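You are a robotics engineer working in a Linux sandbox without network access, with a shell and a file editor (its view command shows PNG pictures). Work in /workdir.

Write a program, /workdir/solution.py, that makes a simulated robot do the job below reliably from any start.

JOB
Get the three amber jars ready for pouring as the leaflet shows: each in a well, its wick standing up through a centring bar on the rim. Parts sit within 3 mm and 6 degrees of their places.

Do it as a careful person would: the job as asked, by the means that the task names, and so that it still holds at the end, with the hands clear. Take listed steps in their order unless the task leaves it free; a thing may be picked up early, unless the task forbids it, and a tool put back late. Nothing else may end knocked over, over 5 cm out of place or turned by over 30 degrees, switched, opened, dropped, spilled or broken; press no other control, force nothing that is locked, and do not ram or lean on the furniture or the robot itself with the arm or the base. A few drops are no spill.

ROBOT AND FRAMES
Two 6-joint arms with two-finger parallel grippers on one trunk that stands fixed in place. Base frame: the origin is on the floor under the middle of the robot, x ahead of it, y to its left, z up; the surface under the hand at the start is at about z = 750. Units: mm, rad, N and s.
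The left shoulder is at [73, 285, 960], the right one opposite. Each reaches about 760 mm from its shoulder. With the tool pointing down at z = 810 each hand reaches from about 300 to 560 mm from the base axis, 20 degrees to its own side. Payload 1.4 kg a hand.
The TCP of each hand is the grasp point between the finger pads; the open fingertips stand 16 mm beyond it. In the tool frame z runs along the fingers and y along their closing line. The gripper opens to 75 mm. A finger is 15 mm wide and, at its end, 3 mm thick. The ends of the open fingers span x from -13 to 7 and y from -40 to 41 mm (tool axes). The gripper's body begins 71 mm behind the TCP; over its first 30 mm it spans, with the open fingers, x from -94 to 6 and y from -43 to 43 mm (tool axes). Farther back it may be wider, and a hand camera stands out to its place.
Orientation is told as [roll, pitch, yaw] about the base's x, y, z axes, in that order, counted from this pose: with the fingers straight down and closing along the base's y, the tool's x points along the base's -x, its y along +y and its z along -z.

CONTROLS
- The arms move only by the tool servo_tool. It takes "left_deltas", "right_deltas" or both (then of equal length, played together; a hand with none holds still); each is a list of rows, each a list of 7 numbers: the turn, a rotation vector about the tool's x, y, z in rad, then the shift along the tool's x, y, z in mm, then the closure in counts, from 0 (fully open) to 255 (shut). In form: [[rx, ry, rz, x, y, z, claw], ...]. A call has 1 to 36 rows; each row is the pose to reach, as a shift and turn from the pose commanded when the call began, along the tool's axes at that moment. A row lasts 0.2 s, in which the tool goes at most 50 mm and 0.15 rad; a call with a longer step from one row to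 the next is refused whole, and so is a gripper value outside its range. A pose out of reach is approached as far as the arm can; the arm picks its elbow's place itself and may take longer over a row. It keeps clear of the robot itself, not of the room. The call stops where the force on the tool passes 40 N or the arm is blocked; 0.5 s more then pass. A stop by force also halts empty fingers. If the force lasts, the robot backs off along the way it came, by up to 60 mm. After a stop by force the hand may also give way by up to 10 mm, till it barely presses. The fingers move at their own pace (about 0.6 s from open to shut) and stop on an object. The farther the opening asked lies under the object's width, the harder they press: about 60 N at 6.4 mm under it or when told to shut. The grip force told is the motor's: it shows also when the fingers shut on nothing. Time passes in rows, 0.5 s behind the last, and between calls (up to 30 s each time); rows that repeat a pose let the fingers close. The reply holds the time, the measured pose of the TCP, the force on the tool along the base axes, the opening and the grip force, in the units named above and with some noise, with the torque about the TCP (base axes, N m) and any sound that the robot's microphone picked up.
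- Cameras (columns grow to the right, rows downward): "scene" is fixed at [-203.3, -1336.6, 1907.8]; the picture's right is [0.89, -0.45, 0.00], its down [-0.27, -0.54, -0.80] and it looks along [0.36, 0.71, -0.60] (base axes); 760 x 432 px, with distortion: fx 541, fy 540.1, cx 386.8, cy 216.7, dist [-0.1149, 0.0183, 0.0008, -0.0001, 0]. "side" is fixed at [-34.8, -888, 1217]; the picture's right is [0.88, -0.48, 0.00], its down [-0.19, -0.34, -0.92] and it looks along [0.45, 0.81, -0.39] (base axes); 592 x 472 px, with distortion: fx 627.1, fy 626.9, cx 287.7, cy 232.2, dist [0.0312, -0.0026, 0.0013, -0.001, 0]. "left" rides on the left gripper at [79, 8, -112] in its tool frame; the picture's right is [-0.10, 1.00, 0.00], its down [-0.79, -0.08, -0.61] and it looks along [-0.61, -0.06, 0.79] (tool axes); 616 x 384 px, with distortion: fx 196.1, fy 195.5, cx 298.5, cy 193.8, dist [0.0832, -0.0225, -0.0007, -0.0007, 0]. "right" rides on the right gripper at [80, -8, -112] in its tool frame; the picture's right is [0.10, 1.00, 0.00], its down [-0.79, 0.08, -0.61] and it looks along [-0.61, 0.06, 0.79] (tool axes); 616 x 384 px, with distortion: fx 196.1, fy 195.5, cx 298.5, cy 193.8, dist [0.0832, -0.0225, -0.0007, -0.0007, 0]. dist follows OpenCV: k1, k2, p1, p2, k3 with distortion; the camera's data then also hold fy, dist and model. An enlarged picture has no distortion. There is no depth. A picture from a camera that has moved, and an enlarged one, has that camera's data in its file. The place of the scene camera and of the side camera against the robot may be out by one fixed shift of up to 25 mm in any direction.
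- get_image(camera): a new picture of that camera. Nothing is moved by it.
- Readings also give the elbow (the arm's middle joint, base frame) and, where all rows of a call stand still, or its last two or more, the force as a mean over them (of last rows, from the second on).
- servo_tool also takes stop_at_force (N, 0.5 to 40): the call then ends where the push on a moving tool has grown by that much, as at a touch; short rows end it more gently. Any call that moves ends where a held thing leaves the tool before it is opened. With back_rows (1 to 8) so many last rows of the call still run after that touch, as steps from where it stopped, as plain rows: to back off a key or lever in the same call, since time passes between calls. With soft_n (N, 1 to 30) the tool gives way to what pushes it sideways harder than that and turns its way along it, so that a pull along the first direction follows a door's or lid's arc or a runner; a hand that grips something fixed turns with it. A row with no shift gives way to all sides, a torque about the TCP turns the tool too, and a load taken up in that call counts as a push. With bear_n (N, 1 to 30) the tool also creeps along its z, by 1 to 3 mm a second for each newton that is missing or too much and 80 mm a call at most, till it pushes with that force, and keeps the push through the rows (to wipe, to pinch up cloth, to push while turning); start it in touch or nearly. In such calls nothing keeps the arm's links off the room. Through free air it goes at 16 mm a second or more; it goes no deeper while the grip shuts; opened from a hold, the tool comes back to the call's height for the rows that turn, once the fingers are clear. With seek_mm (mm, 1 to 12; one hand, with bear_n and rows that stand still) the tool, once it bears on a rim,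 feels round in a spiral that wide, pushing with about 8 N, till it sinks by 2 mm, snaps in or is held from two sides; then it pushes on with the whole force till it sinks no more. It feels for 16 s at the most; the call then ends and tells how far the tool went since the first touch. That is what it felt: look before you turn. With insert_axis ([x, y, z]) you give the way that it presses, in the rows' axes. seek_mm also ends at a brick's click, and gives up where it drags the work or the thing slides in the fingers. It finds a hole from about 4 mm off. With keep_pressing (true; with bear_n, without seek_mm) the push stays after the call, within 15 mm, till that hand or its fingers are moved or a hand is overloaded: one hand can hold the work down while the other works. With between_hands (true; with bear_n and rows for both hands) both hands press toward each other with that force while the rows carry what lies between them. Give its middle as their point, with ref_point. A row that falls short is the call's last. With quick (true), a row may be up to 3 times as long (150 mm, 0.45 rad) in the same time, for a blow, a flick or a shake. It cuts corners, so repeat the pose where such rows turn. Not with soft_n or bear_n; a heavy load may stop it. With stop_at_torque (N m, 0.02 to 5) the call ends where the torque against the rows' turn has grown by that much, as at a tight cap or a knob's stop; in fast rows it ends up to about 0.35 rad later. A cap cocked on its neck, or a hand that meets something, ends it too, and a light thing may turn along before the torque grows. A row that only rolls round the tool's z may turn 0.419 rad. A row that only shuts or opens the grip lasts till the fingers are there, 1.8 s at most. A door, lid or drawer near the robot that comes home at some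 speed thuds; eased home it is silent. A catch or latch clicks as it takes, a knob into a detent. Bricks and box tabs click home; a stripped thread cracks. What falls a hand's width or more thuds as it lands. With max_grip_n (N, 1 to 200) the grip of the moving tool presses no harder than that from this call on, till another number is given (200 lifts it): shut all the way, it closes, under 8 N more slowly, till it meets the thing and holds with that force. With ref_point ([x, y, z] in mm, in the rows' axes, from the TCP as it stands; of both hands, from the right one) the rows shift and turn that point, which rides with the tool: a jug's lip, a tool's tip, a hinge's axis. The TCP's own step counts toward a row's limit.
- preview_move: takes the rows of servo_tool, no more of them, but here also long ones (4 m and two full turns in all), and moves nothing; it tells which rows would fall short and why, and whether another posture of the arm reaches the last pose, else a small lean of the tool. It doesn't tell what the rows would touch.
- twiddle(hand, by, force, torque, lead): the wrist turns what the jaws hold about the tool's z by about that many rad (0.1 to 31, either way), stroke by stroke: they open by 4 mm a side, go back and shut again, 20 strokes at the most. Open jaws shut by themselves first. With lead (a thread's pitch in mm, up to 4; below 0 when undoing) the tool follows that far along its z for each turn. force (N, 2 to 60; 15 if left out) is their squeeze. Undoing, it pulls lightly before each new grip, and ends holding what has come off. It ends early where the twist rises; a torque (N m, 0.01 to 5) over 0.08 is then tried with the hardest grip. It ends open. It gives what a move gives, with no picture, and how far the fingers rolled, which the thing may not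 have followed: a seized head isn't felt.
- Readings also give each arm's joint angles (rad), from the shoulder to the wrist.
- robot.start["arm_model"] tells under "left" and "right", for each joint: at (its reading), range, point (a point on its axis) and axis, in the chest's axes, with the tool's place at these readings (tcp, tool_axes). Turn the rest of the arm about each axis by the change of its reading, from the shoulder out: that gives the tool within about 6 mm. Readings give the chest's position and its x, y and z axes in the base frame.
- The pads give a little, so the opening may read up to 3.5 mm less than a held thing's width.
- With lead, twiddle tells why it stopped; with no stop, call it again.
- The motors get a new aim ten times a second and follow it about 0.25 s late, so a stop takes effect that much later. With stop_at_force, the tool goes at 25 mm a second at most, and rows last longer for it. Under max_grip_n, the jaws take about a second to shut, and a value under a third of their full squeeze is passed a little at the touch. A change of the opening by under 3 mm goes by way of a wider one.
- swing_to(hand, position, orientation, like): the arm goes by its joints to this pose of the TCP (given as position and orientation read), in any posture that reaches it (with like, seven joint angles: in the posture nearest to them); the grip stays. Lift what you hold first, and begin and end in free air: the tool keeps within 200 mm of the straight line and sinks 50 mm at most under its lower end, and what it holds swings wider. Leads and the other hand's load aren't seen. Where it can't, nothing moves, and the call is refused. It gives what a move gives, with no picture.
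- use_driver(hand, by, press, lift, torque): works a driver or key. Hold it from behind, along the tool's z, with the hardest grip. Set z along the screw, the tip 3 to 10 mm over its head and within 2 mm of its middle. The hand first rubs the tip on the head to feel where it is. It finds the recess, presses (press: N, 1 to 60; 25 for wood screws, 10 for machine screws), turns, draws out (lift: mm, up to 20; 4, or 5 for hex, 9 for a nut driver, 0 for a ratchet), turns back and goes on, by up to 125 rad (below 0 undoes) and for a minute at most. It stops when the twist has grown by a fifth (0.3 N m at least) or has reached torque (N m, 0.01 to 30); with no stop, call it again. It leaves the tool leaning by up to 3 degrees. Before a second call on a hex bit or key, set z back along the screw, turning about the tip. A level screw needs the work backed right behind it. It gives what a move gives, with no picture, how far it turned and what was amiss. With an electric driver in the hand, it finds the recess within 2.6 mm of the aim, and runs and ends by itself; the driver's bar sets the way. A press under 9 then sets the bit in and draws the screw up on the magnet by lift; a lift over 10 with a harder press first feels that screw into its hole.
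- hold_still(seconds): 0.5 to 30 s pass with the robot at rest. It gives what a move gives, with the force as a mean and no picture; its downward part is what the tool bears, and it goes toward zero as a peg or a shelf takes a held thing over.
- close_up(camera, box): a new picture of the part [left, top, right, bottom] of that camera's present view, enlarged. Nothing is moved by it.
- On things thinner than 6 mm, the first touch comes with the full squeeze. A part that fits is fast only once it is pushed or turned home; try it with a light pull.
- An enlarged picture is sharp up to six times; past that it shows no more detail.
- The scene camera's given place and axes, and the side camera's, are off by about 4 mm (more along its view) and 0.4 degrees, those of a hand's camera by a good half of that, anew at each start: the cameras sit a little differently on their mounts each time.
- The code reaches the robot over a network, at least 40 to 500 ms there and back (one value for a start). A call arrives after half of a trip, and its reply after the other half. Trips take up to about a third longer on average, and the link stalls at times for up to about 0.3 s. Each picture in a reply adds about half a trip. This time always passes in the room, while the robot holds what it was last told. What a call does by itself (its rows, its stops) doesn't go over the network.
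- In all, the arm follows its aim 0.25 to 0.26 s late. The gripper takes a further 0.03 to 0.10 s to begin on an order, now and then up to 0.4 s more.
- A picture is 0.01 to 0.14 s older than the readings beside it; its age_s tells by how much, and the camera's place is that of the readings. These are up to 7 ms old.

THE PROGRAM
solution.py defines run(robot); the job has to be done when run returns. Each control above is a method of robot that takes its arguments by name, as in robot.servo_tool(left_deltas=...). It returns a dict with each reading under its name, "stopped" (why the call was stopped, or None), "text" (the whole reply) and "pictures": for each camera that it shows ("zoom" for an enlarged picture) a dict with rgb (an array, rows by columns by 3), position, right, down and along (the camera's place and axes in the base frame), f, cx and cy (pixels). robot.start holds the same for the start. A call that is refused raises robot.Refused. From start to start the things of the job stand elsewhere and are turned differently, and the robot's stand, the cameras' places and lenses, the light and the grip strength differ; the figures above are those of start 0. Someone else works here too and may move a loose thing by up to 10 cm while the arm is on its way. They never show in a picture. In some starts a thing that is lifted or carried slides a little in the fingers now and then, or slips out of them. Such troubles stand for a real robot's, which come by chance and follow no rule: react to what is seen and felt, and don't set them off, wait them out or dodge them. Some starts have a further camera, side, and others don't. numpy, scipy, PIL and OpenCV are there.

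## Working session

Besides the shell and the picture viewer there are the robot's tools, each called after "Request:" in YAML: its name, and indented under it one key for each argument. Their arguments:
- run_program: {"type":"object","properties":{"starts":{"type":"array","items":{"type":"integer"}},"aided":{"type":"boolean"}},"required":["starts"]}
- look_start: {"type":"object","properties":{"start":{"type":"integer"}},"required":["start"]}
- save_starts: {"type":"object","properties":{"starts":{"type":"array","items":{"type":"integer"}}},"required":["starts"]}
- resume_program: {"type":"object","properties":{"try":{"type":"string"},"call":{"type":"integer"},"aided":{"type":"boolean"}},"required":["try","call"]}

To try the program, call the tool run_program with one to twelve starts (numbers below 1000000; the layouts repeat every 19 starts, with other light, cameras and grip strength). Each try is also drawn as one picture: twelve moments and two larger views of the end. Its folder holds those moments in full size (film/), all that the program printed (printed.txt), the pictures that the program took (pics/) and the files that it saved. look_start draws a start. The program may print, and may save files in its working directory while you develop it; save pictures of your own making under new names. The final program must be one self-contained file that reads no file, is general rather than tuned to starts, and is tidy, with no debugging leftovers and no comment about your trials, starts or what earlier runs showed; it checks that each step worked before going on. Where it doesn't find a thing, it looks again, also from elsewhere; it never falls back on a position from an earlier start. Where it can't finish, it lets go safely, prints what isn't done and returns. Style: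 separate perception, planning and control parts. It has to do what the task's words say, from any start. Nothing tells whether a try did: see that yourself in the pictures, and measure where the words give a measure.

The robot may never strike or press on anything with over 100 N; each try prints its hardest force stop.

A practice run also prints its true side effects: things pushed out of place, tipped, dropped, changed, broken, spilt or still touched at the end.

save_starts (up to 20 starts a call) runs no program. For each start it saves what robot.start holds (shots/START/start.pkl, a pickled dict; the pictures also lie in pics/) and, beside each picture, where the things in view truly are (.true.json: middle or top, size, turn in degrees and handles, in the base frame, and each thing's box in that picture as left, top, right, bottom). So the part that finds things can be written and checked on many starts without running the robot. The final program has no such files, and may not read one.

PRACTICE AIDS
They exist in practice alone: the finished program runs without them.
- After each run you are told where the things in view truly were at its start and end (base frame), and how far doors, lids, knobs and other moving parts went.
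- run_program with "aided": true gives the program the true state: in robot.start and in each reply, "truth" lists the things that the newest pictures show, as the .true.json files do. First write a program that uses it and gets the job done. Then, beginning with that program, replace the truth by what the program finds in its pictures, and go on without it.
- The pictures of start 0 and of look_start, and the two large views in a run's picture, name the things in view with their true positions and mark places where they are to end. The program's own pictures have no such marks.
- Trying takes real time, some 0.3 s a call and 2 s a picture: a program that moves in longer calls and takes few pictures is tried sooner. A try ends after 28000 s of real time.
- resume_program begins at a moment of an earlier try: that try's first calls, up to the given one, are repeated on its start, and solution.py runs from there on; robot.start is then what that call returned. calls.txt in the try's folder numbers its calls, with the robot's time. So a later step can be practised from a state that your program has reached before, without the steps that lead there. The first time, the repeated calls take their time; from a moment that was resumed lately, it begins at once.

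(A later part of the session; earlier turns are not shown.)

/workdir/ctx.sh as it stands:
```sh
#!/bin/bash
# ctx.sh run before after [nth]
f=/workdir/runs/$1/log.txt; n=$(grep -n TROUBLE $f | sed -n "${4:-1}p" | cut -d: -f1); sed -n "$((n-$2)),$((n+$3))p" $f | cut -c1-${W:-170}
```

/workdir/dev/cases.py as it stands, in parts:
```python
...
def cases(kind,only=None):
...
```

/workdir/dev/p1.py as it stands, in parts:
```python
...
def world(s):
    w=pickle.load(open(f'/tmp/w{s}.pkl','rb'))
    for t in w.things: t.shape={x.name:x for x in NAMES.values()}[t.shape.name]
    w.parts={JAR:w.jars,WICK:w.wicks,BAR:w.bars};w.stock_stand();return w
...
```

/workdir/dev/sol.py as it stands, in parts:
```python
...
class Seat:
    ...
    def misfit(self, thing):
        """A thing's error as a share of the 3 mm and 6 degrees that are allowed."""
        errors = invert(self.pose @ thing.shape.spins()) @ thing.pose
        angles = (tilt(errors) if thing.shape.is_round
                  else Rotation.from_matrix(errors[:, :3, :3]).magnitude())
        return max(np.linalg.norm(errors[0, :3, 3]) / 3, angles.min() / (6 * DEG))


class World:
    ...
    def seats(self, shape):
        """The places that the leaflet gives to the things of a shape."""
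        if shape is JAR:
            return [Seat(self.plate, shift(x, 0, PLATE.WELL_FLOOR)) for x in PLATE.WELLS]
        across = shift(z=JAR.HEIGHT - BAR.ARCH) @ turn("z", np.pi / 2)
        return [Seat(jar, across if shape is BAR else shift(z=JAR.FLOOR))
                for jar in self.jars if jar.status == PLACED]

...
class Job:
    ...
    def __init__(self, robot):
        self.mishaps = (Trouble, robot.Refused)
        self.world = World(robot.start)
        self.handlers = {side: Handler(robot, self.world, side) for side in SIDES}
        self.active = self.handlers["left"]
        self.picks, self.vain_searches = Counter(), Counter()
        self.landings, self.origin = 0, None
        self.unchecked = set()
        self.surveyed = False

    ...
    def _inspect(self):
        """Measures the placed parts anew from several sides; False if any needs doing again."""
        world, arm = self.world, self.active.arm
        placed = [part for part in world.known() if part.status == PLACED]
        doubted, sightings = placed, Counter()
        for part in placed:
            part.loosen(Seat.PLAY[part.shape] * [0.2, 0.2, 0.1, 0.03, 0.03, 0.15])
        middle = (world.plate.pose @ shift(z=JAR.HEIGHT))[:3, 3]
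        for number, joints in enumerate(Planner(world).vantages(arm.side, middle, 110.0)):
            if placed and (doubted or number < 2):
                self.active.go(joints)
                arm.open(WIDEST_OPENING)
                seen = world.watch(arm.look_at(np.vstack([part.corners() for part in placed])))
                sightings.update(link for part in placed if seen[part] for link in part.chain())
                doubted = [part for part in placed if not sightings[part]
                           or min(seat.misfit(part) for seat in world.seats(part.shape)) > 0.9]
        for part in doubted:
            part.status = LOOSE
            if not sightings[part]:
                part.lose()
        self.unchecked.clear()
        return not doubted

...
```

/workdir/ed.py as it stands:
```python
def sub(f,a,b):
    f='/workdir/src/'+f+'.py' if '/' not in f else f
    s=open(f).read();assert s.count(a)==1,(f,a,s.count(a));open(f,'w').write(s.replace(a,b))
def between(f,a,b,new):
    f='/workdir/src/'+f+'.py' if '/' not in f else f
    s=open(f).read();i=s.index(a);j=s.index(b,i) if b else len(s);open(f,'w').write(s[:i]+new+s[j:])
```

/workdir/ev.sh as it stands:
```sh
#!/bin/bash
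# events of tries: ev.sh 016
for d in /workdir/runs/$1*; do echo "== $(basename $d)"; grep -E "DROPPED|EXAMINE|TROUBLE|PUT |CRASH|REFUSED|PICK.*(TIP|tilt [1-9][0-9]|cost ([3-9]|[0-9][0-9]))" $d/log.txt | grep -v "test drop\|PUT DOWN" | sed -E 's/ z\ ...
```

```bash
cd /workdir/dev && python vw.py jar 5:0 7:0 11:0 17:0; cd ..; sed -n '368,378p' runs/016_start17/log.txt | cut -c1-150; grep -n "JOB _inspect" runs/016_start2/log.txt | cut -c1-150;  awk '/^30[5-9]|^31[0-7]/' runs/016_start2/log.txt | cut -c1-170
```

```text
5 [515. -50. 791.] past -224.95349 [0]
  rod [480.9 -25.2 824.6] [1. 0. 0.] 0.35 0.00 9/8 18/10
  rod [556.5 -47.  749.4] [1. 0. 0.] 0.37 0.00 5/1 - - - 5/1
  rod [488.6 -77.  818.2] [1. 0. 0.] 0.31 0.00 41/9 43/8
  rod [544.  -43.8 762. ] [1. 0. 0.] 0.43 0.00 4/1 - - 18/1
7 [ 414. -100.  791.] past -207.0 [0]
  rod [ 409.6 -102.7  822.3] [1. 0. 0.] 0.79 0.00 64/9 2/8 36/9
  rod [427.9 -72.8 773.9] [1. 0. 0.] 0.70 0.00 4/4 12/4
  rod [ 389.9 -123.2  844.8] [1. 0. 0.] 0.64 0.00 7/9 16/9
  rod [459.4 -65.6 749.4] [1. 0. 0.] 0.57 0.00 5/2 0/5
11 [464. -49. 791.] past -180.0 [0]
  rod [460.5 -71.3 823.2] [1. 0. 0.] 0.45 0.00 6/9 20/6
  rod [439.2 -85.8 845.8] [1. 0. 0.] 0.34 0.00 8/9 8/7
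  rod [496.2 -47.6 756.1] [1. 0. 0.] 0.12 0.00 10/1 - 28/1
  rod [458.7 -22.2 773.9] [1. 0. 0.] 0.26 0.00 9/5 5/4
17 [ 366. -138.  791.] past -225.0 [0]
  rod [ 346.2 -163.9  821.7] [1. 0. 0.] 0.40 0.00 9/10 26/9
  rod [ 403.3 -249.8  795.7] [1. 0. 0.] 0.34 0.00 75/4 - 3/9 0/6
  rod [ 437.2 -244.6  776.2] [1. 0. 0.] 0.31 0.00 73/3 - 10/9 15/5
429         pic191 f196
430         pic192 f551
432         pic193 f196 stand:97e1~1.3
433         pic194 f557
435         pic195 f196 plate:98e2~3.8
436         pic196 f521
437 1130 TROUBLE something holds the right hand back
437 1130 PRINT Taking stock again: something holds the right hand back.
438 1133     lift 41 went (0.2,-0.8,44.6)
438 1133 EXAMINE wick0 right (480.0,-228.8,760.0) 4
440         pic197 f196 plate:100~2.7 stand:95
171:183  369 JOB _inspect []
174:187  383 JOB _inspect -> True jar0:0.3 jar1:0.5 jar2:0.5 bar0:92.4 bar1:71.8 bar2:50.5 wick0:20.3 wick1:0.1 wick2:0.4
243:260  546 JOB _inspect []
246:265  557 JOB _inspect -> True jar0:0.3 jar1:0.5 jar2:0.6 bar0:0.3 bar1:1.4 bar2:50.6 wick0:0.6 wick1:0.4 wick2:0.4
291:308  643 JOB _inspect []
296:317  666 JOB _inspect -> False jar0:0.3 jar1:0.5 jar2:0.4 bar0:0.3 bar1:0.4 bar2:0.2 wick0:0.6 wick1:4.0 wick2:0.5
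305:326  680 JOB _inspect []
308:330  692 JOB _inspect -> True jar0:0.3 jar1:0.5 jar2:0.4 bar0:0.3 bar1:0.3 bar2:0.2 wick0:0.6 wick1:0.2 wick2:0.5
309:330  692 JOB _inspect []
312:334  702 JOB _inspect -> True jar0:0.3 jar1:0.5 jar2:0.4 bar0:0.3 bar1:0.3 bar2:0.2 wick0:0.7 wick1:0.2 wick2:0.7
305         pic125 f552 plate:100e3 jar0:92e3 jar1:88e5 jar2:94e3 bar0:100e4 bar1:100e2 bar2:91e5 wick0:93e2 wick1!:22/73e2
307  643     lift 50 went (0.1,-1.0,49.9)
308         pic126 f559 plate:100e5 jar0:84/84e3 jar1:95 jar2:82/80e3 bar0:97 bar1:96e6 bar2:94 wick0:100e2 wick1:96e2 wick2:97e3
308  643   PLACED bar2 0.18 (-0.5,-0.1,-0.1,0.0,0.1,0.0) est(416.4,-100.2,820.0) true[415.0, -101.0, 820.0] tilt 0 z[814.0, 826.0] yaw 0.0
308  643 JOB _inspect []
311         pic127 f417 plate:100e6~1.3 stand:100e1 jar0:79/79e4 jar1:80/75e5 jar2:75/77e6 bar0:100 bar1:100 bar2:94 wick0:91e3 wick1!:11/13e2
313         pic128 f349 plate:100e4 jar0:67/69e5 jar1:78/78e5 jar2:91e3 bar0:96 bar1:87/89e6 bar2:100 wick0:93e4 wick1!:37/50e2 wick2:95e3~1.6
315         pic129 f493 plate:100e6~1.8 jar0:87/87e5 jar1:92e6 jar2:79/80e5 bar0:95 bar1:98 bar2:95 wick0:100e3 wick2:97e3~1.5
317         pic130 f385 plate:100e4 jar0:78/78e4 jar1:78/80e4 jar2:79/79e4 bar0:93 bar1:97 bar2:96 wick0:100e2 wick1!:10/42e2 wick2:100e2
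317  666 JOB _inspect -> False jar0:0.3 jar1:0.5 jar2:0.4 bar0:0.3 bar1:0.4 bar2:0.2 wick0:0.6 wick1:4.0 wick2:0.5
317  666 EXAMINE wick1 right (412.8,-199.1,760.0) 4
```

View /tmp/a.png

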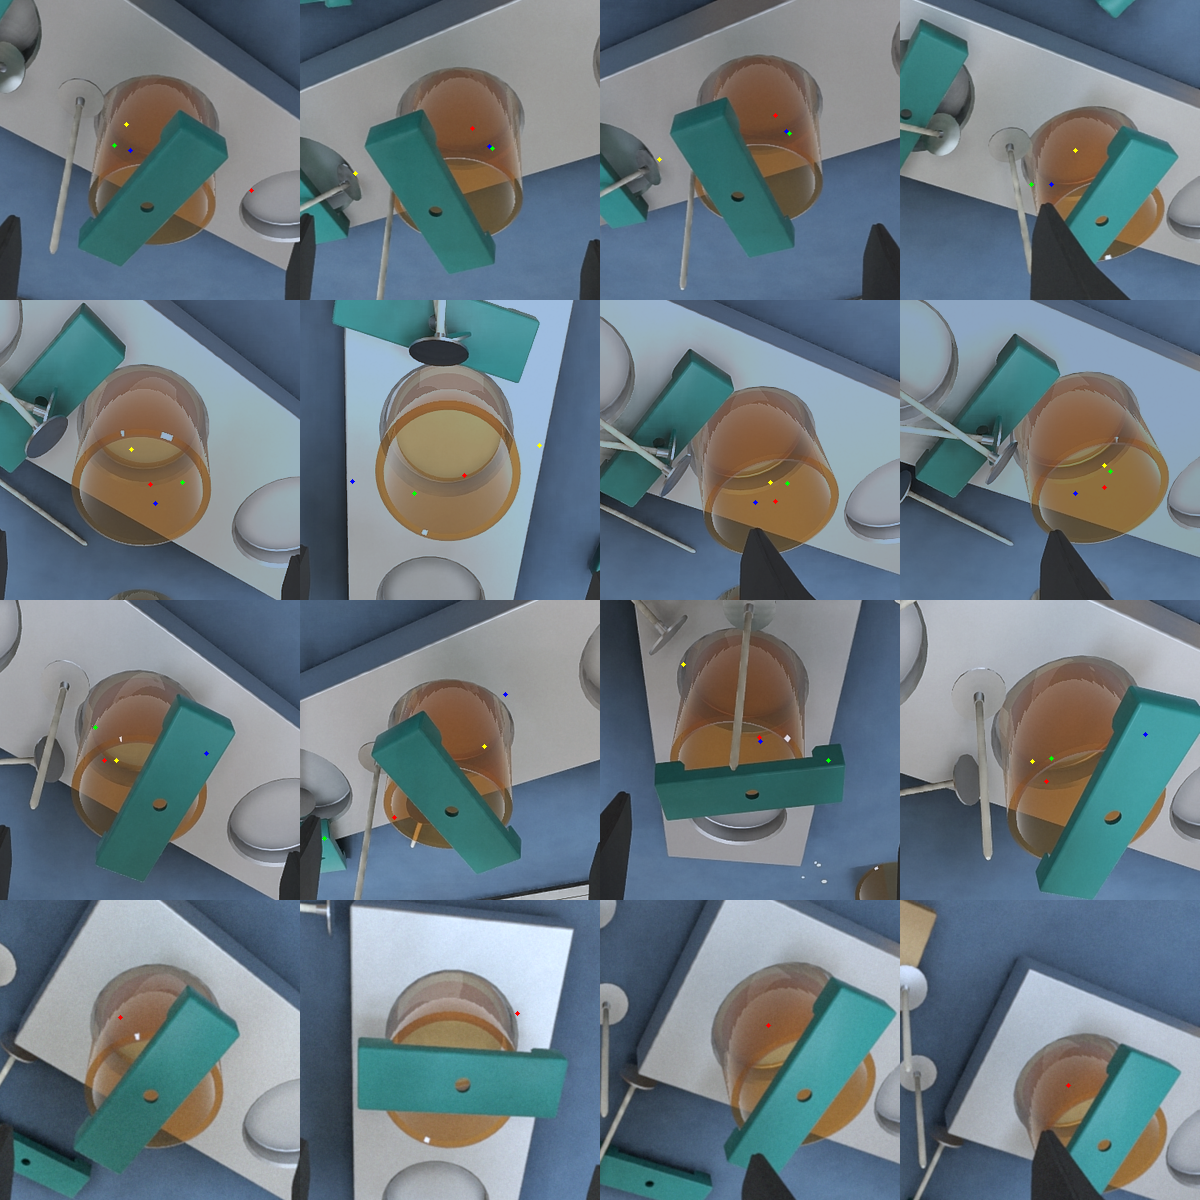

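```bash
cd /workdir; sed -n '205,292p' runs/016_start2/log.txt | grep -E "wick1|PICK|PLACE" | sed -E 's/(pic[0-9]+ f[0-9]+).* (wick1[^ ]*).*/\1 \2/' | cut -c1-150; grep -ho "wick[0-9]:[0-9]*/[0-9]*e[0-9]~[0-9.]*" runs/015*/log.txt | awk -F'~' '$2>3' | head -30
```

```text
221  457 PLACE bar1 on jar2 (0.0,0.0,52.0)
230         pic93 f430 wick1!:19/49e6
233         pic95 f392 wick1!:34/38
236         pic97 f472 wick1:62/68e5
236  485 PICK wick0 right (405.4,-246.8,759.6) tilt 86 cost 8.2 lean 45 q [-0.5  0.9  1.8  0.8  0.9  1. ] open 16 TIP
248  517 PLACE wick0 on jar1 (0.0,0.0,7.0)
252         pic103 f371 wick1:36/100e2
260  546   PLACED wick0 0.19 (-0.2,0.5,0.1,-0.1,0.1,0.0) est(417.4,-100.0,810.7) true[415.0, -102.0, 810.0] tilt 0 z[769.0, 852.0] yaw 48.0
263         pic107 f418 wick1:100e3
265         pic108 f346 wick1:95e3~1.1
265  557 JOB _inspect -> True jar0:0.3 jar1:0.5 jar2:0.6 bar0:0.3 bar1:1.4 bar2:50.6 wick0:0.6 wick1:0.4 wick2:0.4
265  557 PICK bar1 right (417.2,-191.6,813.8) tilt 0 cost 2.3 lean 20 q [0.3 0.3 2.1 0.4 1.7 0.4] open 28 
269         pic110 f559 wick1:100e2
272         pic111 f554 wick1:100e2
276         pic112 f553 wick1:19/100e3
276  579 PLACE bar1 on jar2 (0.0,0.0,52.0)
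278         pic114 f503 wick1:97e6
281         pic115 f553 wick1:100e1
283         pic116 f553 wick1:93e2
286         pic117 f557 wick1:90e2
286  599   PLACED bar1 0.33 (-0.4,-0.9,-0.2,0.0,0.1,-0.1) est(416.7,-188.5,819.9) true[415.0, -189.0, 820.0] tilt 0 z[814.0, 826.0] yaw 0.0
286  599 PICK bar2 right (279.6,-30.1,750.2) tilt 0 cost 2.2 lean 0 q [0.8 0.6 1.9 0.5 1.6 0.9] open 44 
297  617 PLACE bar2 on jar1 (0.0,0.0,52.0)
300         pic123 f554 wick1:66/89e3~7.9
303         pic124 f552 wick1:47/84e2~3.6
305         pic125 f552 wick1!:22/73e2
308         pic126 f559 wick1:96e2
308  643   PLACED bar2 0.18 (-0.5,-0.1,-0.1,0.0,0.1,0.0) est(416.4,-100.2,820.0) true[415.0, -101.0, 820.0] tilt 0 z[814.0, 826.0] yaw 0.0
311         pic127 f417 wick1!:11/13e2
```

```bash
cd /workdir && cat > /tmp/e.py <<'E'
from ed import *
sub('j_job','self.mishaps = (Trouble, robot.Refused)','self.mishaps = (Trouble, robot.Refused, np.linalg.LinAlgError)')
sub('j_job','''                doubted = [part for part in placed if not sightings[part]
                           or min(seat.misfit(part) for seat in world.seats(part.shape)) > 0.9]''','''                doubted = [part for part in placed if not sightings[part]
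                           or all(seat.misfit(part) > 0.9 for seat in world.seats(part.shape))]''')
E
PYTHONPATH=. python /tmp/e.py && python build.py hook && cd dev && timeout 550 python smoke.py 015_start40 2>&1 | tail -4 | cut -c1-200; cd ..
```

```text
All jars are in place.
All wicks are in place.
All centring bars are in place.
t 398.2
```

Request:
run_program:
  starts: [50,51,52,53,54,55,56,57,58,59,60,61]

```text
start 50: the program ran to its end; ended at 713 s after 284 calls; force stops 0; side effects: none; picture: runs/017_start50/film.png
truly, at the start (base frame, mm): amber votive jar middle [453.0, 120.0, 779.0], turned 122.0 degrees; waxed votive wick middle [429.0, -208.0, 797.0], turned -110.0 degrees; teal centring bar middle [515.0, -439.0, 756.0], turned 39.0 degrees; amber votive jar middle [675.0, 117.0, 779.0], turned -135.0 degrees; waxed votive wick middle [485.0, -228.0, 797.0], turned -110.0 degrees; teal centring bar middle [665.0, -266.0, 756.0], turned 120.0 degrees; amber votive jar middle [433.0, 217.0, 779.0], turned -168.0 degrees; waxed votive wick middle [542.0, -248.0, 797.0], turned -110.0 degrees; teal centring bar middle [561.0, -324.0, 756.0], turned 138.0 degrees; wick stand middle [485.0, -228.0, 755.0], turned -110.0 degrees; cooling plate middle [565.0, 0.0, 762.0], turned -90.0 degrees; green plastic wax scraper middle [300.0, -630.0, 753.0], turned -85.0 degrees; yellow sponge middle [210.0, -630.0, 763.0]
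truly, at the end (base frame, mm): amber votive jar middle [565.0, 0.0, 791.0], turned 109.0 degrees; waxed votive wick middle [566.0, 88.0, 810.0], turned -85.0 degrees; teal centring bar middle [565.0, 87.0, 820.0], turned 0.0 degrees; amber votive jar middle [564.0, -88.0, 791.0], turned -135.0 degrees; waxed votive wick middle [563.0, -87.0, 810.0], turned -95.0 degrees; teal centring bar middle [565.0, -1.0, 820.0], turned 180.0 degrees; amber votive jar middle [565.0, 88.0, 791.0], turned -173.0 degrees; waxed votive wick middle [566.0, -1.0, 810.0], turned -86.0 degrees; teal centring bar middle [563.0, -88.0, 820.0], turned -180.0 degrees; green plastic wax scraper middle [300.0, -630.0, 753.0], turned -85.0 degrees; yellow sponge middle [210.0, -630.0, 763.0]; wick stand middle [486.0, -228.0, 755.0], turned -110.0 degrees; cream jar candle middle [110.0, -615.0, 784.0], turned 180.0 degrees; blue dried flower middle [382.0, -655.0, 756.0], turned -132.0 degrees; blue dried flower middle [410.0, -655.0, 756.0], turned -150.0 degrees; blue dried flower middle [397.0, -670.0, 761.0], turned -172.0 degrees

start 51: the program ran to its end; ended at 969 s after 398 calls; force stops 0; side effects: none; picture: runs/017_start51/film.png
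truly, at the start (base frame, mm): amber votive jar middle [451.0, 194.0, 779.0], turned -46.0 degrees; waxed votive wick middle [470.0, -296.0, 797.0], turned -84.0 degrees; teal centring bar middle [332.0, -422.0, 756.0], turned -21.0 degrees; amber votive jar middle [594.0, -58.0, 779.0], turned -101.0 degrees; waxed votive wick middle [530.0, -290.0, 797.0], turned -84.0 degrees; teal centring bar middle [298.0, -343.0, 756.0], turned 124.0 degrees; amber votive jar middle [538.0, 144.0, 779.0], turned -177.0 degrees; waxed votive wick middle [589.0, -284.0, 797.0], turned -84.0 degrees; teal centring bar middle [693.0, -411.0, 756.0], turned -117.0 degrees; green plastic wax scraper middle [200.0, -680.0, 753.0], turned -85.0 degrees; yellow sponge middle [110.0, -680.0, 763.0]; blue dried flower middle [282.0, -705.0, 756.0], turned -132.0 degrees; blue dried flower middle [310.0, -705.0, 756.0], turned -150.0 degrees; blue dried flower middle [297.0, -720.0, 761.0], turned -172.0 degrees; cooling plate middle [465.0, -50.0, 762.0], turned -90.0 degrees; blue flower box lid middle [308.0, -750.0, 792.0], turned to -0.0 degrees (shut 0.0, open 115.0)
truly, at the end (base frame, mm): amber votive jar middle [466.0, 38.0, 791.0], turned -56.0 degrees; waxed votive wick middle [465.0, -140.0, 810.0], turned -70.0 degrees; teal centring bar middle [465.0, -52.0, 820.0], turned 0.0 degrees; amber votive jar middle [464.0, -139.0, 791.0], turned -100.0 degrees; waxed votive wick middle [465.0, -51.0, 810.0], turned -60.0 degrees; teal centring bar middle [464.0, -139.0, 820.0], turned 180.0 degrees; amber votive jar middle [465.0, -50.0, 791.0], turned 153.0 degrees; waxed votive wick middle [466.0, 39.0, 810.0], turned -56.0 degrees; teal centring bar middle [466.0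, 39.0, 820.0], turned 0.0 degrees; wick stand middle [531.0, -289.0, 755.0], turned -85.0 degrees; green plastic wax scraper middle [200.0, -680.0, 753.0], turned -85.0 degrees; blue dried flower middle [282.0, -705.0, 756.0], turned -132.0 degrees; blue dried flower middle [310.0, -705.0, 756.0], turned -150.0 degrees; blue dried flower middle [338.0, -704.0, 756.0], turned -161.0 degrees; blue dried flower middle [297.0, -720.0, 761.0], turned -172.0 degrees; blue dried flower middle [326.0, -720.0, 761.0], turned -163.0 degrees
truly, parts that move: blue flower box lid turns from 0 (shut) to 115 (open) degrees: -0 at the start, -0 to -0 on the way, -0 at the end

start 52: the program ran to its end; ended at 562 s after 248 calls; force stops 0; side effects: none; picture: runs/017_start52/film.png
truly, at the start (base frame, mm): amber votive jar middle [324.0, 145.0, 779.0], turned -129.0 degrees; waxed votive wick middle [430.0, -250.0, 797.0], turned -86.0 degrees; teal centring bar middle [429.0, -382.0, 756.0], turned -95.0 degrees; amber votive jar middle [567.0, 48.0, 779.0], turned -111.0 degrees; waxed votive wick middle [490.0, -246.0, 797.0], turned -86.0 degrees; teal centring bar middle [586.0, -472.0, 756.0], turned 42.0 degrees; amber votive jar middle [576.0, -165.0, 779.0], turned -142.0 degrees; waxed votive wick middle [550.0, -242.0, 797.0], turned -86.0 degrees; teal centring bar middle [505.0, -332.0, 756.0], turned 175.0 degrees; green plastic wax scraper middle [200.0, -680.0, 753.0], turned -85.0 degrees; yellow sponge middle [110.0, -680.0, 763.0]; blue dried flower middle [282.0, -705.0, 756.0], turned -132.0 degrees; cooling plate middle [465.0, -50.0, 762.0], turned -90.0 degrees; cream jar candle middle [10.0, -665.0, 784.0], turned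 180.0 degrees; blue dried flower middle [310.0, -705.0, 756.0], turned -150.0 degrees; blue dried flower middle [297.0, -720.0, 761.0], turned -172.0 degrees
truly, at the end (base frame, mm): amber votive jar middle [464.0, 38.0, 791.0], turned -130.0 degrees; waxed votive wick middle [465.0, -139.0, 810.0], turned -70.0 degrees; teal centring bar middle [465.0, -139.0, 820.0], turned 0.0 degrees; amber votive jar middle [465.0, -50.0, 791.0], turned -131.0 degrees; waxed votive wick middle [464.0, -51.0, 810.0], turned -61.0 degrees; teal centring bar middle [464.0, 38.0, 820.0], turned 0.0 degrees; amber votive jar middle [465.0, -139.0, 791.0], turned -142.0 degrees; waxed votive wick middle [464.0, 39.0, 810.0], turned -50.0 degrees; teal centring bar middle [464.0, -50.0, 820.0], turned 180.0 degrees; wick stand middle [490.0, -246.0, 755.0], turned -86.0 degrees; green plastic wax scraper middle [200.0, -680.0, 753.0], turned -85.0 degrees; blue dried flower middle [282.0, -705.0, 756.0], turned -132.0 degrees; blue dried flower middle [310.0, -705.0, 756.0], turned -150.0 degrees; blue dried flower middle [338.0, -704.0, 756.0], turned -161.0 degrees; blue dried flower middle [297.0, -720.0, 761.0], turned -172.0 degrees; blue dried flower middle [326.0, -720.0, 761.0], turned -163.0 degrees

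start 53: the program ran to its end; ended at 577 s after 256 calls; force stops 0; side effects: none; picture: runs/017_start53/film.png
truly, at the start (base frame, mm): amber votive jar middle [603.0, -40.0, 779.0], turned -118.0 degrees; waxed votive wick middle [527.0, -241.0, 797.0], turned -87.0 degrees; teal centring bar middle [529.0, -411.0, 756.0], turned 69.0 degrees; amber votive jar middle [325.0, 192.0, 779.0], turned -109.0 degrees; waxed votive wick middle [587.0, -238.0, 797.0], turned -87.0 degrees; teal centring bar middle [315.0, -414.0, 756.0], turned -86.0 degrees; amber votive jar middle [438.0, 263.0, 779.0], turned 99.0 degrees; waxed votive wick middle [647.0, -235.0, 797.0], turned -87.0 degrees; teal centring bar middle [377.0, -453.0, 756.0], turned 93.0 degrees; cooling plate middle [465.0, -50.0, 762.0], turned -90.0 degrees; wick stand middle [587.0, -238.0, 755.0], turned -87.0 degrees; blue dried flower middle [338.0, -704.0, 756.0], turned -161.0 degrees; blue dried flower middle [310.0, -705.0, 756.0], turned -150.0 degrees; green plastic wax scraper middle [200.0, -680.0, 753.0], turned -85.0 degrees; blue dried flower middle [282.0, -705.0, 756.0], turned -132.0 degrees; yellow dried flower middle [452.0, -694.0, 756.0], turned -103.0 degrees
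truly, at the end (base frame, mm): amber votive jar middle [465.0, -139.0, 791.0], turned -128.0 degrees; waxed votive wick middle [465.0, -140.0, 810.0], turned -79.0 degrees; teal centring bar middle [463.0, 37.0, 820.0], turned 0.0 degrees; amber votive jar middle [464.0, 38.0, 791.0], turned -109.0 degrees; waxed votive wick middle [466.0, -52.0, 811.0], turned -78.0 degrees; teal centring bar middle [464.0, -140.0, 820.0], turned 0.0 degrees; amber votive jar middle [465.0, -51.0, 791.0], turned 49.0 degrees; waxed votive wick middle [465.0, 38.0, 811.0], turned -69.0 degrees; teal centring bar middle [465.0, -52.0, 820.0], turned 180.0 degrees; green plastic wax scraper middle [200.0, -680.0, 753.0], turned -85.0 degrees; blue dried flower middle [282.0, -705.0, 756.0], turned -132.0 degrees; blue dried flower middle [310.0, -705.0, 756.0], turned -150.0 degrees; blue dried flower middle [338.0, -704.0, 756.0], turned -161.0 degrees; blue dried flower middle [297.0, -720.0, 761.0], turned -172.0 degrees; blue dried flower middle [326.0, -720.0, 761.0], turned -163.0 degrees; yellow sponge middle [110.0, -680.0, 763.0]

start 54: the program ran to its end; ended at 738 s after 340 calls; force stops 0; side effects: none; picture: runs/017_start54/film.png
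truly, at the start (base frame, mm): amber votive jar middle [484.0, 408.0, 779.0], turned 135.0 degrees; waxed votive wick middle [436.0, -248.0, 797.0], turned -59.0 degrees; teal centring bar middle [439.0, -412.0, 756.0], turned 178.0 degrees; amber votive jar middle [432.0, 133.0, 779.0], turned -114.0 degrees; waxed votive wick middle [487.0, -217.0, 797.0], turned -59.0 degrees; teal centring bar middle [606.0, -371.0, 756.0], turned -114.0 degrees; amber votive jar middle [549.0, 257.0, 779.0], turned 170.0 degrees; waxed votive wick middle [539.0, -186.0, 797.0], turned -59.0 degrees; teal centring bar middle [704.0, -383.0, 756.0], turned 25.0 degrees; yellow sponge middle [210.0, -630.0, 763.0]; cream jar candle middle [110.0, -615.0, 784.0], turned 180.0 degrees; green plastic wax scraper middle [300.0, -630.0, 753.0], turned -85.0 degrees; fragrance bottle cap middle [210.0, -770.0, 838.0], turned -100.0 degrees; blue dried flower middle [382.0, -655.0, 756.0], turned -132.0 degrees; blue dried flower middle [397.0, -670.0, 761.0], turned -172.0 degrees; blue flower box lid middle [408.0, -700.0, 792.0], turned to -0.0 degrees (shut 0.0, open 115.0)
truly, at the end (base frame, mm): amber votive jar middle [566.0, 88.0, 791.0], turned 105.0 degrees; waxed votive wick middle [437.0, -252.0, 797.0], turned -62.0 degrees; teal centring bar middle [564.0, -88.0, 820.0], turned -180.0 degrees; amber votive jar middle [564.0, -88.0, 791.0], turned -144.0 degrees; waxed votive wick middle [562.0, -89.0, 810.0], turned -50.0 degrees; teal centring bar middle [606.0, -371.0, 756.0], turned -114.0 degrees; amber votive jar middle [564.0, -1.0, 791.0], turned 140.0 degrees; waxed votive wick middle [564.0, -1.0, 810.0], turned -41.0 degrees; teal centring bar middle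 [563.0, -1.0, 820.0], turned 0.0 degrees; green plastic wax scraper middle [300.0, -630.0, 753.0], turned -85.0 degrees; yellow sponge middle [210.0, -630.0, 763.0]; cream jar candle middle [110.0, -615.0, 784.0], turned 180.0 degrees; wick stand middle [488.0, -219.0, 755.0], turned -58.0 degrees; blue dried flower middle [382.0, -655.0, 756.0], turned -132.0 degrees; blue dried flower middle [410.0, -655.0, 756.0], turned -150.0 degrees; blue dried flower middle [397.0, -670.0, 761.0], turned -172.0 degrees
truly, parts that move: blue flower box lid turns from 0 (shut) to 115 (open) degrees: -0 at the start, -0 to -0 on the way, -0 at the end
Not done: 1 of the wicks not in place.
Not done: 1 of the centring bars not in place.

start 55: the program ran to its end; ended at 605 s after 241 calls; force stops 0; side effects: none; picture: runs/017_start55/film.png
truly, at the start (base frame, mm): amber votive jar middle [539.0, 135.0, 779.0], turned 79.0 degrees; waxed votive wick middle [480.0, -226.0, 797.0], turned -97.0 degrees; teal centring bar middle [593.0, -369.0, 756.0], turned -62.0 degrees; amber votive jar middle [580.0, -103.0, 779.0], turned -135.0 degrees; waxed votive wick middle [539.0, -234.0, 797.0], turned -97.0 degrees; teal centring bar middle [355.0, -297.0, 756.0], turned -96.0 degrees; amber votive jar middle [591.0, 244.0, 779.0], turned -86.0 degrees; waxed votive wick middle [599.0, -241.0, 797.0], turned -97.0 degrees; teal centring bar middle [505.0, -442.0, 756.0], turned 41.0 degrees; cooling plate middle [465.0, -50.0, 762.0], turned -90.0 degrees; wick stand middle [539.0, -234.0, 755.0], turned -97.0 degrees
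truly, at the end (base frame, mm): amber votive jar middle [464.0, 38.0, 791.0], turned 71.0 degrees; waxed votive wick middle [466.0, -138.0, 810.0], turned -88.0 degrees; teal centring bar middle [464.0, 39.0, 820.0], turned 0.0 degrees; amber votive jar middle [466.0, -137.0, 791.0], turned -135.0 degrees; waxed votive wick middle [466.0, -52.0, 810.0], turned -78.0 degrees; teal centring bar middle [466.0, -137.0, 820.0], turned -180.0 degrees; amber votive jar middle [465.0, -51.0, 791.0], turned -137.0 degrees; waxed votive wick middle [466.0, 39.0, 810.0], turned -68.0 degrees; teal centring bar middle [465.0, -52.0, 820.0], turned 0.0 degrees; green plastic wax scraper middle [200.0, -680.0, 753.0], turned -85.0 degrees; wick stand middle [540.0, -233.0, 755.0], turned -97.0 degrees; blue dried flower middle [282.0, -705.0, 756.0], turned -132.0 degrees; blue dried flower middle [310.0, -705.0, 756.0], turned -150.0 degrees; blue dried flower middle [338.0, -704.0, 756.0], turned -161.0 degrees; blue dried flower middle [297.0, -720.0, 761.0], turned -172.0 degrees; blue dried flower middle [326.0, -720.0, 761.0], turned -163.0 degrees

start 56: the program ran to its end; ended at 648 s after 254 calls; force stops 0; side effects: none; picture: runs/017_start56/film.png
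truly, at the start (base frame, mm): amber votive jar middle [547.0, 197.0, 779.0], turned 17.0 degrees; waxed votive wick middle [458.0, -232.0, 797.0], turned -89.0 degrees; teal centring bar middle [335.0, -282.0, 756.0], turned -144.0 degrees; amber votive jar middle [331.0, 163.0, 779.0], turned -161.0 degrees; waxed votive wick middle [518.0, -231.0, 797.0], turned -89.0 degrees; teal centring bar middle [328.0, -365.0, 756.0], turned -127.0 degrees; amber votive jar middle [579.0, 9.0, 779.0], turned 7.0 degrees; waxed votive wick middle [578.0, -231.0, 797.0], turned -89.0 degrees; teal centring bar middle [470.0, -312.0, 756.0], turned -143.0 degrees; cooling plate middle [465.0, -50.0, 762.0], turned -90.0 degrees; wick stand middle [518.0, -231.0, 755.0], turned -89.0 degrees
truly, at the end (base frame, mm): amber votive jar middle [465.0, 38.0, 791.0], turned -2.0 degrees; waxed votive wick middle [466.0, -137.0, 810.0], turned -88.0 degrees; teal centring bar middle [466.0, -50.0, 820.0], turned 180.0 degrees; amber votive jar middle [466.0, -138.0, 791.0], turned 149.0 degrees; waxed votive wick middle [467.0, -50.0, 810.0], turned -76.0 degrees; teal centring bar middle [465.0, -138.0, 820.0], turned -180.0 degrees; amber votive jar middle [466.0, -50.0, 791.0], turned 38.0 degrees; waxed votive wick middle [465.0, 38.0, 810.0], turned -68.0 degrees; teal centring bar middle [465.0, 37.0, 820.0], turned 180.0 degrees; wick stand middle [518.0, -231.0, 755.0], turned -89.0 degrees; green plastic wax scraper middle [200.0, -680.0, 753.0], turned -85.0 degrees; blue dried flower middle [282.0, -705.0, 756.0], turned -132.0 degrees; blue dried flower middle [310.0, -705.0, 756.0], turned -150.0 degrees; blue dried flower middle [338.0, -704.0, 756.0], turned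 -161.0 degrees; blue dried flower middle [297.0, -720.0, 761.0], turned -172.0 degrees; blue dried flower middle [326.0, -720.0, 761.0], turned -163.0 degrees
truly, parts that move: blue flower box lid turns from 0 (shut) to 115 (open) degrees: -0 at the start, -0 to -0 on the way, -0 at the end

start 57: the program ran to its end; ended at 710 s after 258 calls; force stops 0; side effects: none; picture: runs/017_start57/film.png
truly, at the start (base frame, mm): amber votive jar middle [487.0, 158.0, 779.0], turned 60.0 degrees; waxed votive wick middle [298.0, -349.0, 797.0], turned -70.0 degrees; teal centring bar middle [288.0, -217.0, 756.0], turned 103.0 degrees; amber votive jar middle [324.0, 129.0, 779.0], turned 97.0 degrees; waxed votive wick middle [355.0, -329.0, 797.0], turned -70.0 degrees; teal centring bar middle [561.0, -119.0, 756.0], turned 56.0 degrees; amber votive jar middle [576.0, 215.0, 779.0], turned -39.0 degrees; waxed votive wick middle [411.0, -308.0, 797.0], turned -70.0 degrees; teal centring bar middle [461.0, -478.0, 756.0], turned -15.0 degrees; wick stand middle [355.0, -329.0, 755.0], turned -70.0 degrees; cooling plate middle [415.0, -100.0, 762.0], turned -90.0 degrees
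truly, at the end (base frame, mm): amber votive jar middle [415.0, -12.0, 791.0], turned 39.0 degrees; waxed votive wick middle [416.0, -189.0, 810.0], turned -12.0 degrees; teal centring bar middle [415.0, -13.0, 820.0], turned 180.0 degrees; amber votive jar middle [416.0, -188.0, 791.0], turned 57.0 degrees; waxed votive wick middle [415.0, -100.0, 810.0], turned -34.0 degrees; teal centring bar middle [416.0, -188.0, 820.0], turned 0.0 degrees; amber votive jar middle [415.0, -100.0, 791.0], turned -85.0 degrees; waxed votive wick middle [415.0, -13.0, 810.0], turned -30.0 degrees; teal centring bar middle [415.0, -100.0, 820.0], turned 0.0 degrees; wick stand middle [355.0, -329.0, 755.0], turned -70.0 degrees; cooling plate middle [415.0, -100.0, 762.0], turned -90.0 degrees; green plastic wax scraper middle [150.0, -730.0, 753.0], turned -85.0 degrees; blue dried flower middle [288.0, -754.0, 756.0], turned -161.0 degrees; blue dried flower middle [260.0, -755.0, 756.0], turned -150.0 degrees; blue dried flower middle [232.0, -755.0, 756.0], turned -132.0 degrees; yellow dried flower middle [402.0, -744.0, 756.0], turned -103.0 degrees

start 58: the program ran to its end; ended at 659 s after 275 calls; force stops 0; side effects: none; picture: runs/017_start58/film.png
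truly, at the start (base frame, mm): amber votive jar middle [415.0, 240.0, 779.0], turned -153.0 degrees; waxed votive wick middle [456.0, -312.0, 797.0], turned -78.0 degrees; teal centring bar middle [643.0, -124.0, 756.0], turned -24.0 degrees; amber votive jar middle [564.0, 276.0, 779.0], turned 87.0 degrees; waxed votive wick middle [514.0, -300.0, 797.0], turned -78.0 degrees; teal centring bar middle [391.0, -95.0, 756.0], turned 139.0 degrees; amber votive jar middle [625.0, 158.0, 779.0], turned 141.0 degrees; waxed votive wick middle [573.0, -287.0, 797.0], turned -78.0 degrees; teal centring bar middle [475.0, -221.0, 756.0], turned 169.0 degrees; cooling plate middle [515.0, -50.0, 762.0], turned -90.0 degrees; wick stand middle [514.0, -300.0, 755.0], turned -78.0 degrees
truly, at the end (base frame, mm): amber votive jar middle [514.0, 38.0, 791.0], turned -173.0 degrees; waxed votive wick middle [515.0, -139.0, 810.0], turned -55.0 degrees; teal centring bar middle [514.0, -50.0, 820.0], turned 0.0 degrees; amber votive jar middle [514.0, -50.0, 791.0], turned 47.0 degrees; waxed votive wick middle [515.0, -50.0, 810.0], turned -43.0 degrees; teal centring bar middle [514.0, 37.0, 820.0], turned 180.0 degrees; amber votive jar middle [515.0, -139.0, 791.0], turned 101.0 degrees; waxed votive wick middle [514.0, 37.0, 810.0], turned -32.0 degrees; teal centring bar middle [515.0, -139.0, 820.0], turned -180.0 degrees; wick stand middle [515.0, -299.0, 755.0], turned -78.0 degrees; green plastic wax scraper middle [250.0, -680.0, 753.0], turned -85.0 degrees; yellow sponge middle [160.0, -680.0, 763.0]; blue dried flower middle [332.0, -705.0, 756.0], turned -132.0 degrees; blue dried flower middle [360.0, -705.0, 756.0], turned -150.0 degrees; blue dried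 flower middle [388.0, -704.0, 756.0], turned -161.0 degrees; blue dried flower middle [347.0, -720.0, 761.0], turned -172.0 degrees

start 59: the program ran to its end; ended at 572 s after 250 calls; force stops 0; side effects: none; picture: runs/017_start59/film.png
truly, at the start (base frame, mm): amber votive jar middle [504.0, 225.0, 779.0], turned -95.0 degrees; waxed votive wick middle [359.0, -318.0, 797.0], turned -78.0 degrees; teal centring bar middle [279.0, -31.0, 756.0], turned -5.0 degrees; amber votive jar middle [535.0, -20.0, 779.0], turned 52.0 degrees; waxed votive wick middle [417.0, -305.0, 797.0], turned -78.0 degrees; teal centring bar middle [431.0, -458.0, 756.0], turned -46.0 degrees; amber votive jar middle [350.0, 166.0, 779.0], turned -6.0 degrees; waxed votive wick middle [476.0, -293.0, 797.0], turned -78.0 degrees; teal centring bar middle [283.0, -345.0, 756.0], turned -96.0 degrees; wick stand middle [417.0, -305.0, 755.0], turned -78.0 degrees; cooling plate middle [415.0, -100.0, 762.0], turned -90.0 degrees; leaflet middle [711.0, -124.0, 883.0], turned -90.0 degrees
truly, at the end (base frame, mm): amber votive jar middle [415.0, -101.0, 791.0], turned -135.0 degrees; waxed votive wick middle [416.0, -188.0, 810.0], turned -52.0 degrees; teal centring bar middle [415.0, -189.0, 820.0], turned 0.0 degrees; amber votive jar middle [416.0, -188.0, 791.0], turned 42.0 degrees; waxed votive wick middle [416.0, -101.0, 810.0], turned -45.0 degrees; teal centring bar middle [415.0, -11.0, 820.0], turned 0.0 degrees; amber votive jar middle [415.0, -11.0, 791.0], turned -25.0 degrees; waxed votive wick middle [415.0, -12.0, 810.0], turned -32.0 degrees; teal centring bar middle [414.0, -102.0, 820.0], turned 0.0 degrees; wick stand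 middle [417.0, -305.0, 755.0], turned -78.0 degrees; cooling plate middle [415.0, -100.0, 762.0], turned -90.0 degrees; green plastic wax scraper middle [150.0, -730.0, 753.0], turned -85.0 degrees; blue dried flower middle [288.0, -754.0, 756.0], turned -161.0 degrees; blue dried flower middle [260.0, -755.0, 756.0], turned -150.0 degrees; blue dried flower middle [232.0, -755.0, 756.0], turned -132.0 degrees; yellow dried flower middle [402.0, -744.0, 756.0], turned -103.0 degrees

start 60: the program ran to its end; ended at 703 s after 265 calls; force stops 0; side effects: none; picture: runs/017_start60/film.png
truly, at the start (base frame, mm): amber votive jar middle [566.0, 238.0, 779.0], turned -130.0 degrees; waxed votive wick middle [408.0, -344.0, 797.0], turned -68.0 degrees; teal centring bar middle [600.0, -322.0, 756.0], turned -139.0 degrees; amber votive jar middle [627.0, -155.0, 779.0], turned -89.0 degrees; waxed votive wick middle [464.0, -322.0, 797.0], turned -68.0 degrees; teal centring bar middle [390.0, -108.0, 756.0], turned -111.0 degrees; amber votive jar middle [408.0, 117.0, 779.0], turned -161.0 degrees; waxed votive wick middle [520.0, -299.0, 797.0], turned -68.0 degrees; teal centring bar middle [674.0, -245.0, 756.0], turned 81.0 degrees; green plastic wax scraper middle [250.0, -730.0, 753.0], turned -85.0 degrees; yellow sponge middle [160.0, -730.0, 763.0]; cream jar candle middle [60.0, -715.0, 784.0], turned 180.0 degrees; blue dried flower middle [332.0, -755.0, 756.0], turned -132.0 degrees; blue dried flower middle [360.0, -755.0, 756.0], turned -150.0 degrees; blue dried flower middle [347.0, -770.0, 761.0], turned -172.0 degrees; wick stand middle [464.0, -322.0, 755.0], turned -68.0 degrees
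truly, at the end (base frame, mm): amber votive jar middle [514.0, -12.0, 791.0], turned -151.0 degrees; waxed votive wick middle [513.0, -188.0, 811.0], turned -55.0 degrees; teal centring bar middle [515.0, -100.0, 820.0], turned 179.0 degrees; amber votive jar middle [515.0, -99.0, 791.0], turned -69.0 degrees; waxed votive wick middle [514.0, -100.0, 810.0], turned -45.0 degrees; teal centring bar middle [515.0, -187.0, 820.0], turned 180.0 degrees; amber votive jar middle [514.0, -188.0, 791.0], turned 160.0 degrees; waxed votive wick middle [513.0, -12.0, 810.0], turned 122.0 degrees; teal centring bar middle [514.0, -12.0, 820.0], turned 0.0 degrees; wick stand middle [463.0, -318.0, 755.0], turned -71.0 degrees; green plastic wax scraper middle [250.0, -730.0, 753.0], turned -85.0 degrees; yellow sponge middle [160.0, -730.0, 763.0]; cooling plate middle [515.0, -100.0, 762.0], turned -90.0 degrees; blue dried flower middle [332.0, -755.0, 756.0], turned -132.0 degrees; blue dried flower middle [360.0, -755.0, 756.0], turned -150.0 degrees; blue dried flower middle [388.0, -754.0, 756.0], turned -161.0 degrees

start 61: the program ran to its end; ended at 574 s after 248 calls; force stops 0; side effects: none; picture: runs/017_start61/film.png
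truly, at the start (base frame, mm): amber votive jar middle [321.0, 234.0, 779.0], turned 53.0 degrees; waxed votive wick middle [406.0, -225.0, 797.0], turned -93.0 degrees; teal centring bar middle [317.0, -68.0, 756.0], turned -122.0 degrees; amber votive jar middle [355.0, 142.0, 779.0], turned -88.0 degrees; waxed votive wick middle [466.0, -229.0, 797.0], turned -93.0 degrees; teal centring bar middle [387.0, -29.0, 756.0], turned -97.0 degrees; amber votive jar middle [468.0, 264.0, 779.0], turned 59.0 degrees; waxed votive wick middle [526.0, -232.0, 797.0], turned -93.0 degrees; teal centring bar middle [480.0, -401.0, 756.0], turned -38.0 degrees; wick stand middle [466.0, -229.0, 755.0], turned -93.0 degrees; cooling plate middle [465.0, -50.0, 762.0], turned -90.0 degrees; leaflet middle [729.0, -61.0, 883.0], turned -95.0 degrees
truly, at the end (base frame, mm): amber votive jar middle [464.0, 38.0, 791.0], turned 44.0 degrees; waxed votive wick middle [466.0, -139.0, 810.0], turned -84.0 degrees; teal centring bar middle [464.0, -51.0, 820.0], turned 180.0 degrees; amber votive jar middle [466.0, -138.0, 791.0], turned -118.0 degrees; waxed votive wick middle [464.0, -52.0, 810.0], turned -78.0 degrees; teal centring bar middle [464.0, 37.0, 820.0], turned -1.0 degrees; amber votive jar middle [464.0, -51.0, 791.0], turned 19.0 degrees; waxed votive wick middle [465.0, 38.0, 810.0], turned -68.0 degrees; teal centring bar middle [466.0, -140.0, 820.0], turned 0.0 degrees; wick stand middle [466.0, -228.0, 755.0], turned -93.0 degrees; green plastic wax scraper middle [200.0, -680.0, 753.0], turned -85.0 degrees; blue dried flower middle [282.0, -705.0, 756.0], turned -132.0 degrees; blue dried flower middle [310.0, -705.0, 756.0], turned -150.0 degrees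; blue dried flower middle [338.0, -704.0, 756.0], turned -161.0 degrees; blue dried flower middle [297.0, -720.0, 761.0], turned -172.0 degrees; blue dried flower middle [326.0, -720.0, 761.0], turned -163.0 degrees
```

```bash
cd /workdir; W=140 ./ev.sh 017
```

```text
== 017_start50
246 610 PUT bar1 (402,21,750)
== 017_start51
215 483 PICK bar1 right (690.6,-410.3,749.9) tilt 0 cost 3.8 lean 45 open 64 
251 584 TROUBLE the centring bar does not go down into its place
268 628 TROUBLE the centring bar does not go down into its place
293 701 TROUBLE the centring bar does not go down into its place
294 704 PUT bar1 (367.6,-21.9,786)
302 730 TROUBLE the centring bar is not seen where it should be
303 733 EXAMINE bar1 right (367.6,-21.9,760) 4
313 752 EXAMINED loose tilt 0 
328 796 TROUBLE a wick no longer stands in the middle of its jar
328 796 PUT bar1 (363,-18,750)
== 017_start52
== 017_start53
== 017_start54
134 300 TROUBLE the stand has come up with the wick
175 391 TROUBLE the stand has come up with the wick
190 416 TROUBLE the stand has come up with the wick
209 458 TROUBLE the stand has come up with the wick
224 482 TROUBLE the stand has come up with the wick
238 505 TROUBLE the stand has come up with the wick
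253 530 TROUBLE the stand has come up with the wick
268 555 TROUBLE the stand has come up with the wick
== 017_start55
 69 178 TROUBLE the jar has been moved
== 017_start56
 75 203 TROUBLE the jar has been moved
 76 207 EXAMINE jar2 left (579.7,8.8,760) 4
 78 210 EXAMINED loose tilt 0 
== 017_start57
 71 197 TROUBLE the jar has been moved
== 017_start58
 32 65 PUT bar1 (402,21,750)
== 017_start59
== 017_start60
151 401 TROUBLE the wick is not seen where it should be
151 401 EXAMINE wick2 right (520.5,-300.3,760) 4
161 422 EXAMINED loose tilt 96 
161 422 PICK wick2 right (508.3,-348.7,760) tilt 96 cost 8.4 lean 65 open 16 TIP
235 620 PICK bar0 right (673.7,-244.9,749.9) tilt 0 cost 3.3 lean 45 open 57 
== 017_start61
219 502 PICK bar1 left (386.9,-29.7,750.1) tilt 0 cost 3.4 lean 40 open 51 
```

```bash
cd /workdir; ./ctx.sh 017_start54 16 2; ./ctx.sh 017_start54 14 1 3
```

```text
118  274     lift 50 went (1.0,0.7,54.2)
119         pic48 f560 plate:100e3 jar1:96 jar2:92e6 wick1:100e4~1.9
119  274   PLACED wick1 0.62 (-0.5,1.8,-0.1,-0.1,-0.1,0.0) 
119  274 PICK wick2 right (539.6,-185.5,755.9) tilt 0 cost 1.0 lean 40 q [0.2 0.6 1.7 0.1 1.6 0.1] open 30 
122         pic49 f196 plate:100e6~1.7 stand:100e3 bar0:90 bar1:89
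123         pic50 f558 plate:96e2 stand:84/86e2 jar1:93e4 wick1:95e1 wick2:100e5
124  282     slide (-1.5,0.1,-20.4) miss (0.1,1.1,-1.1) q [ 2  3  2 -6 -1  1]
125  284     slide (-0.1,-1.1,-23.9) miss (1.1,-0.7,-1.0) q [-2  6 -7  4 -2  0]
126         pic51 f557 plate:82/100e2~1.8 stand:80/80e2 jar1:96e4 wick1:90e1 wick2:100e5
127  287     slide (-1.7,-0.5,-5.9) miss (1.3,-0.1,-1.2) q [-1  6 -6 -1 -1  0]
128  288     shut 1.3
129  291     lift 22 went (2.2,0.2,26.3)
130         pic52 f555 plate:100e2~1.2 jar1:91e4 wick1:71/87e3 wick2:100
131  295     slide (-2.5,-0.8,-26.8) miss (-0.2,-0.1,-0.1) q [ 0 -1  2 -2  0  0]
133  300     lift 50 went (2.3,1.0,53.5)
134         pic53 f558 plate:100e2 stand:91e2 jar1:92e4 wick1:95e1 wick2:100e5
134  300 TROUBLE the stand has come up with the wick
134  300 PRINT Taking stock again: the stand has come up with the wick.
134  300 PICK wick2 right (540.3,-186.2,755.9) tilt 0 cost 1.0 lean 40 q [0.2 0.6 1.7 0.2 1.6 0.1] open 30 
175  391 PRINT Taking stock again: the stand has come up with the wick.
175  391 PICK wick0 left (437.4,-245.9,757.1) tilt 0 cost 1.6 lean 50 q [ 0.9  1.1  0.9  0.3  1.5 -0.1] open 30 
178         pic69 f196 stand:100e5 bar0:92 bar1:88 bar2:97
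179         pic70 f542 stand:90e4 bar2:82/82 wick0:100e5
180  398     slide (-1.0,0.3,-18.7) miss (0.5,1.5,-3.6) q [ -2   0  13 -11  -1  -1]
181  400     slide (-0.5,-1.5,-21.4) miss (0.0,0.0,1.1) q [ 0 -1 -2  4  2  0]
182         pic71 f557 stand:81/82e5 bar2:99 wick0:100e5
183  402     slide (0.1,-0.7,-7.5) miss (-1.4,1.0,-3.5) q [-1 -1 14 -9 -6 -1]
184  404     shut 1.1
185  407     lift 22 went (1.5,-0.2,26.9)
186         pic72 f557 bar2:98~1.0 wick0:100
187  410     slide (-1.0,0.2,-26.6) miss (0.0,-1.0,1.2) q [  1   4 -12   9  -1   0]
189  416     lift 50 went (0.7,-1.2,56.6)
190         pic73 f538 stand:88e3 bar2:81/81 wick0:98e5
190  416 TROUBLE the stand has come up with the wick
190  416 PRINT Taking stock again: the stand has come up with the wick.
```

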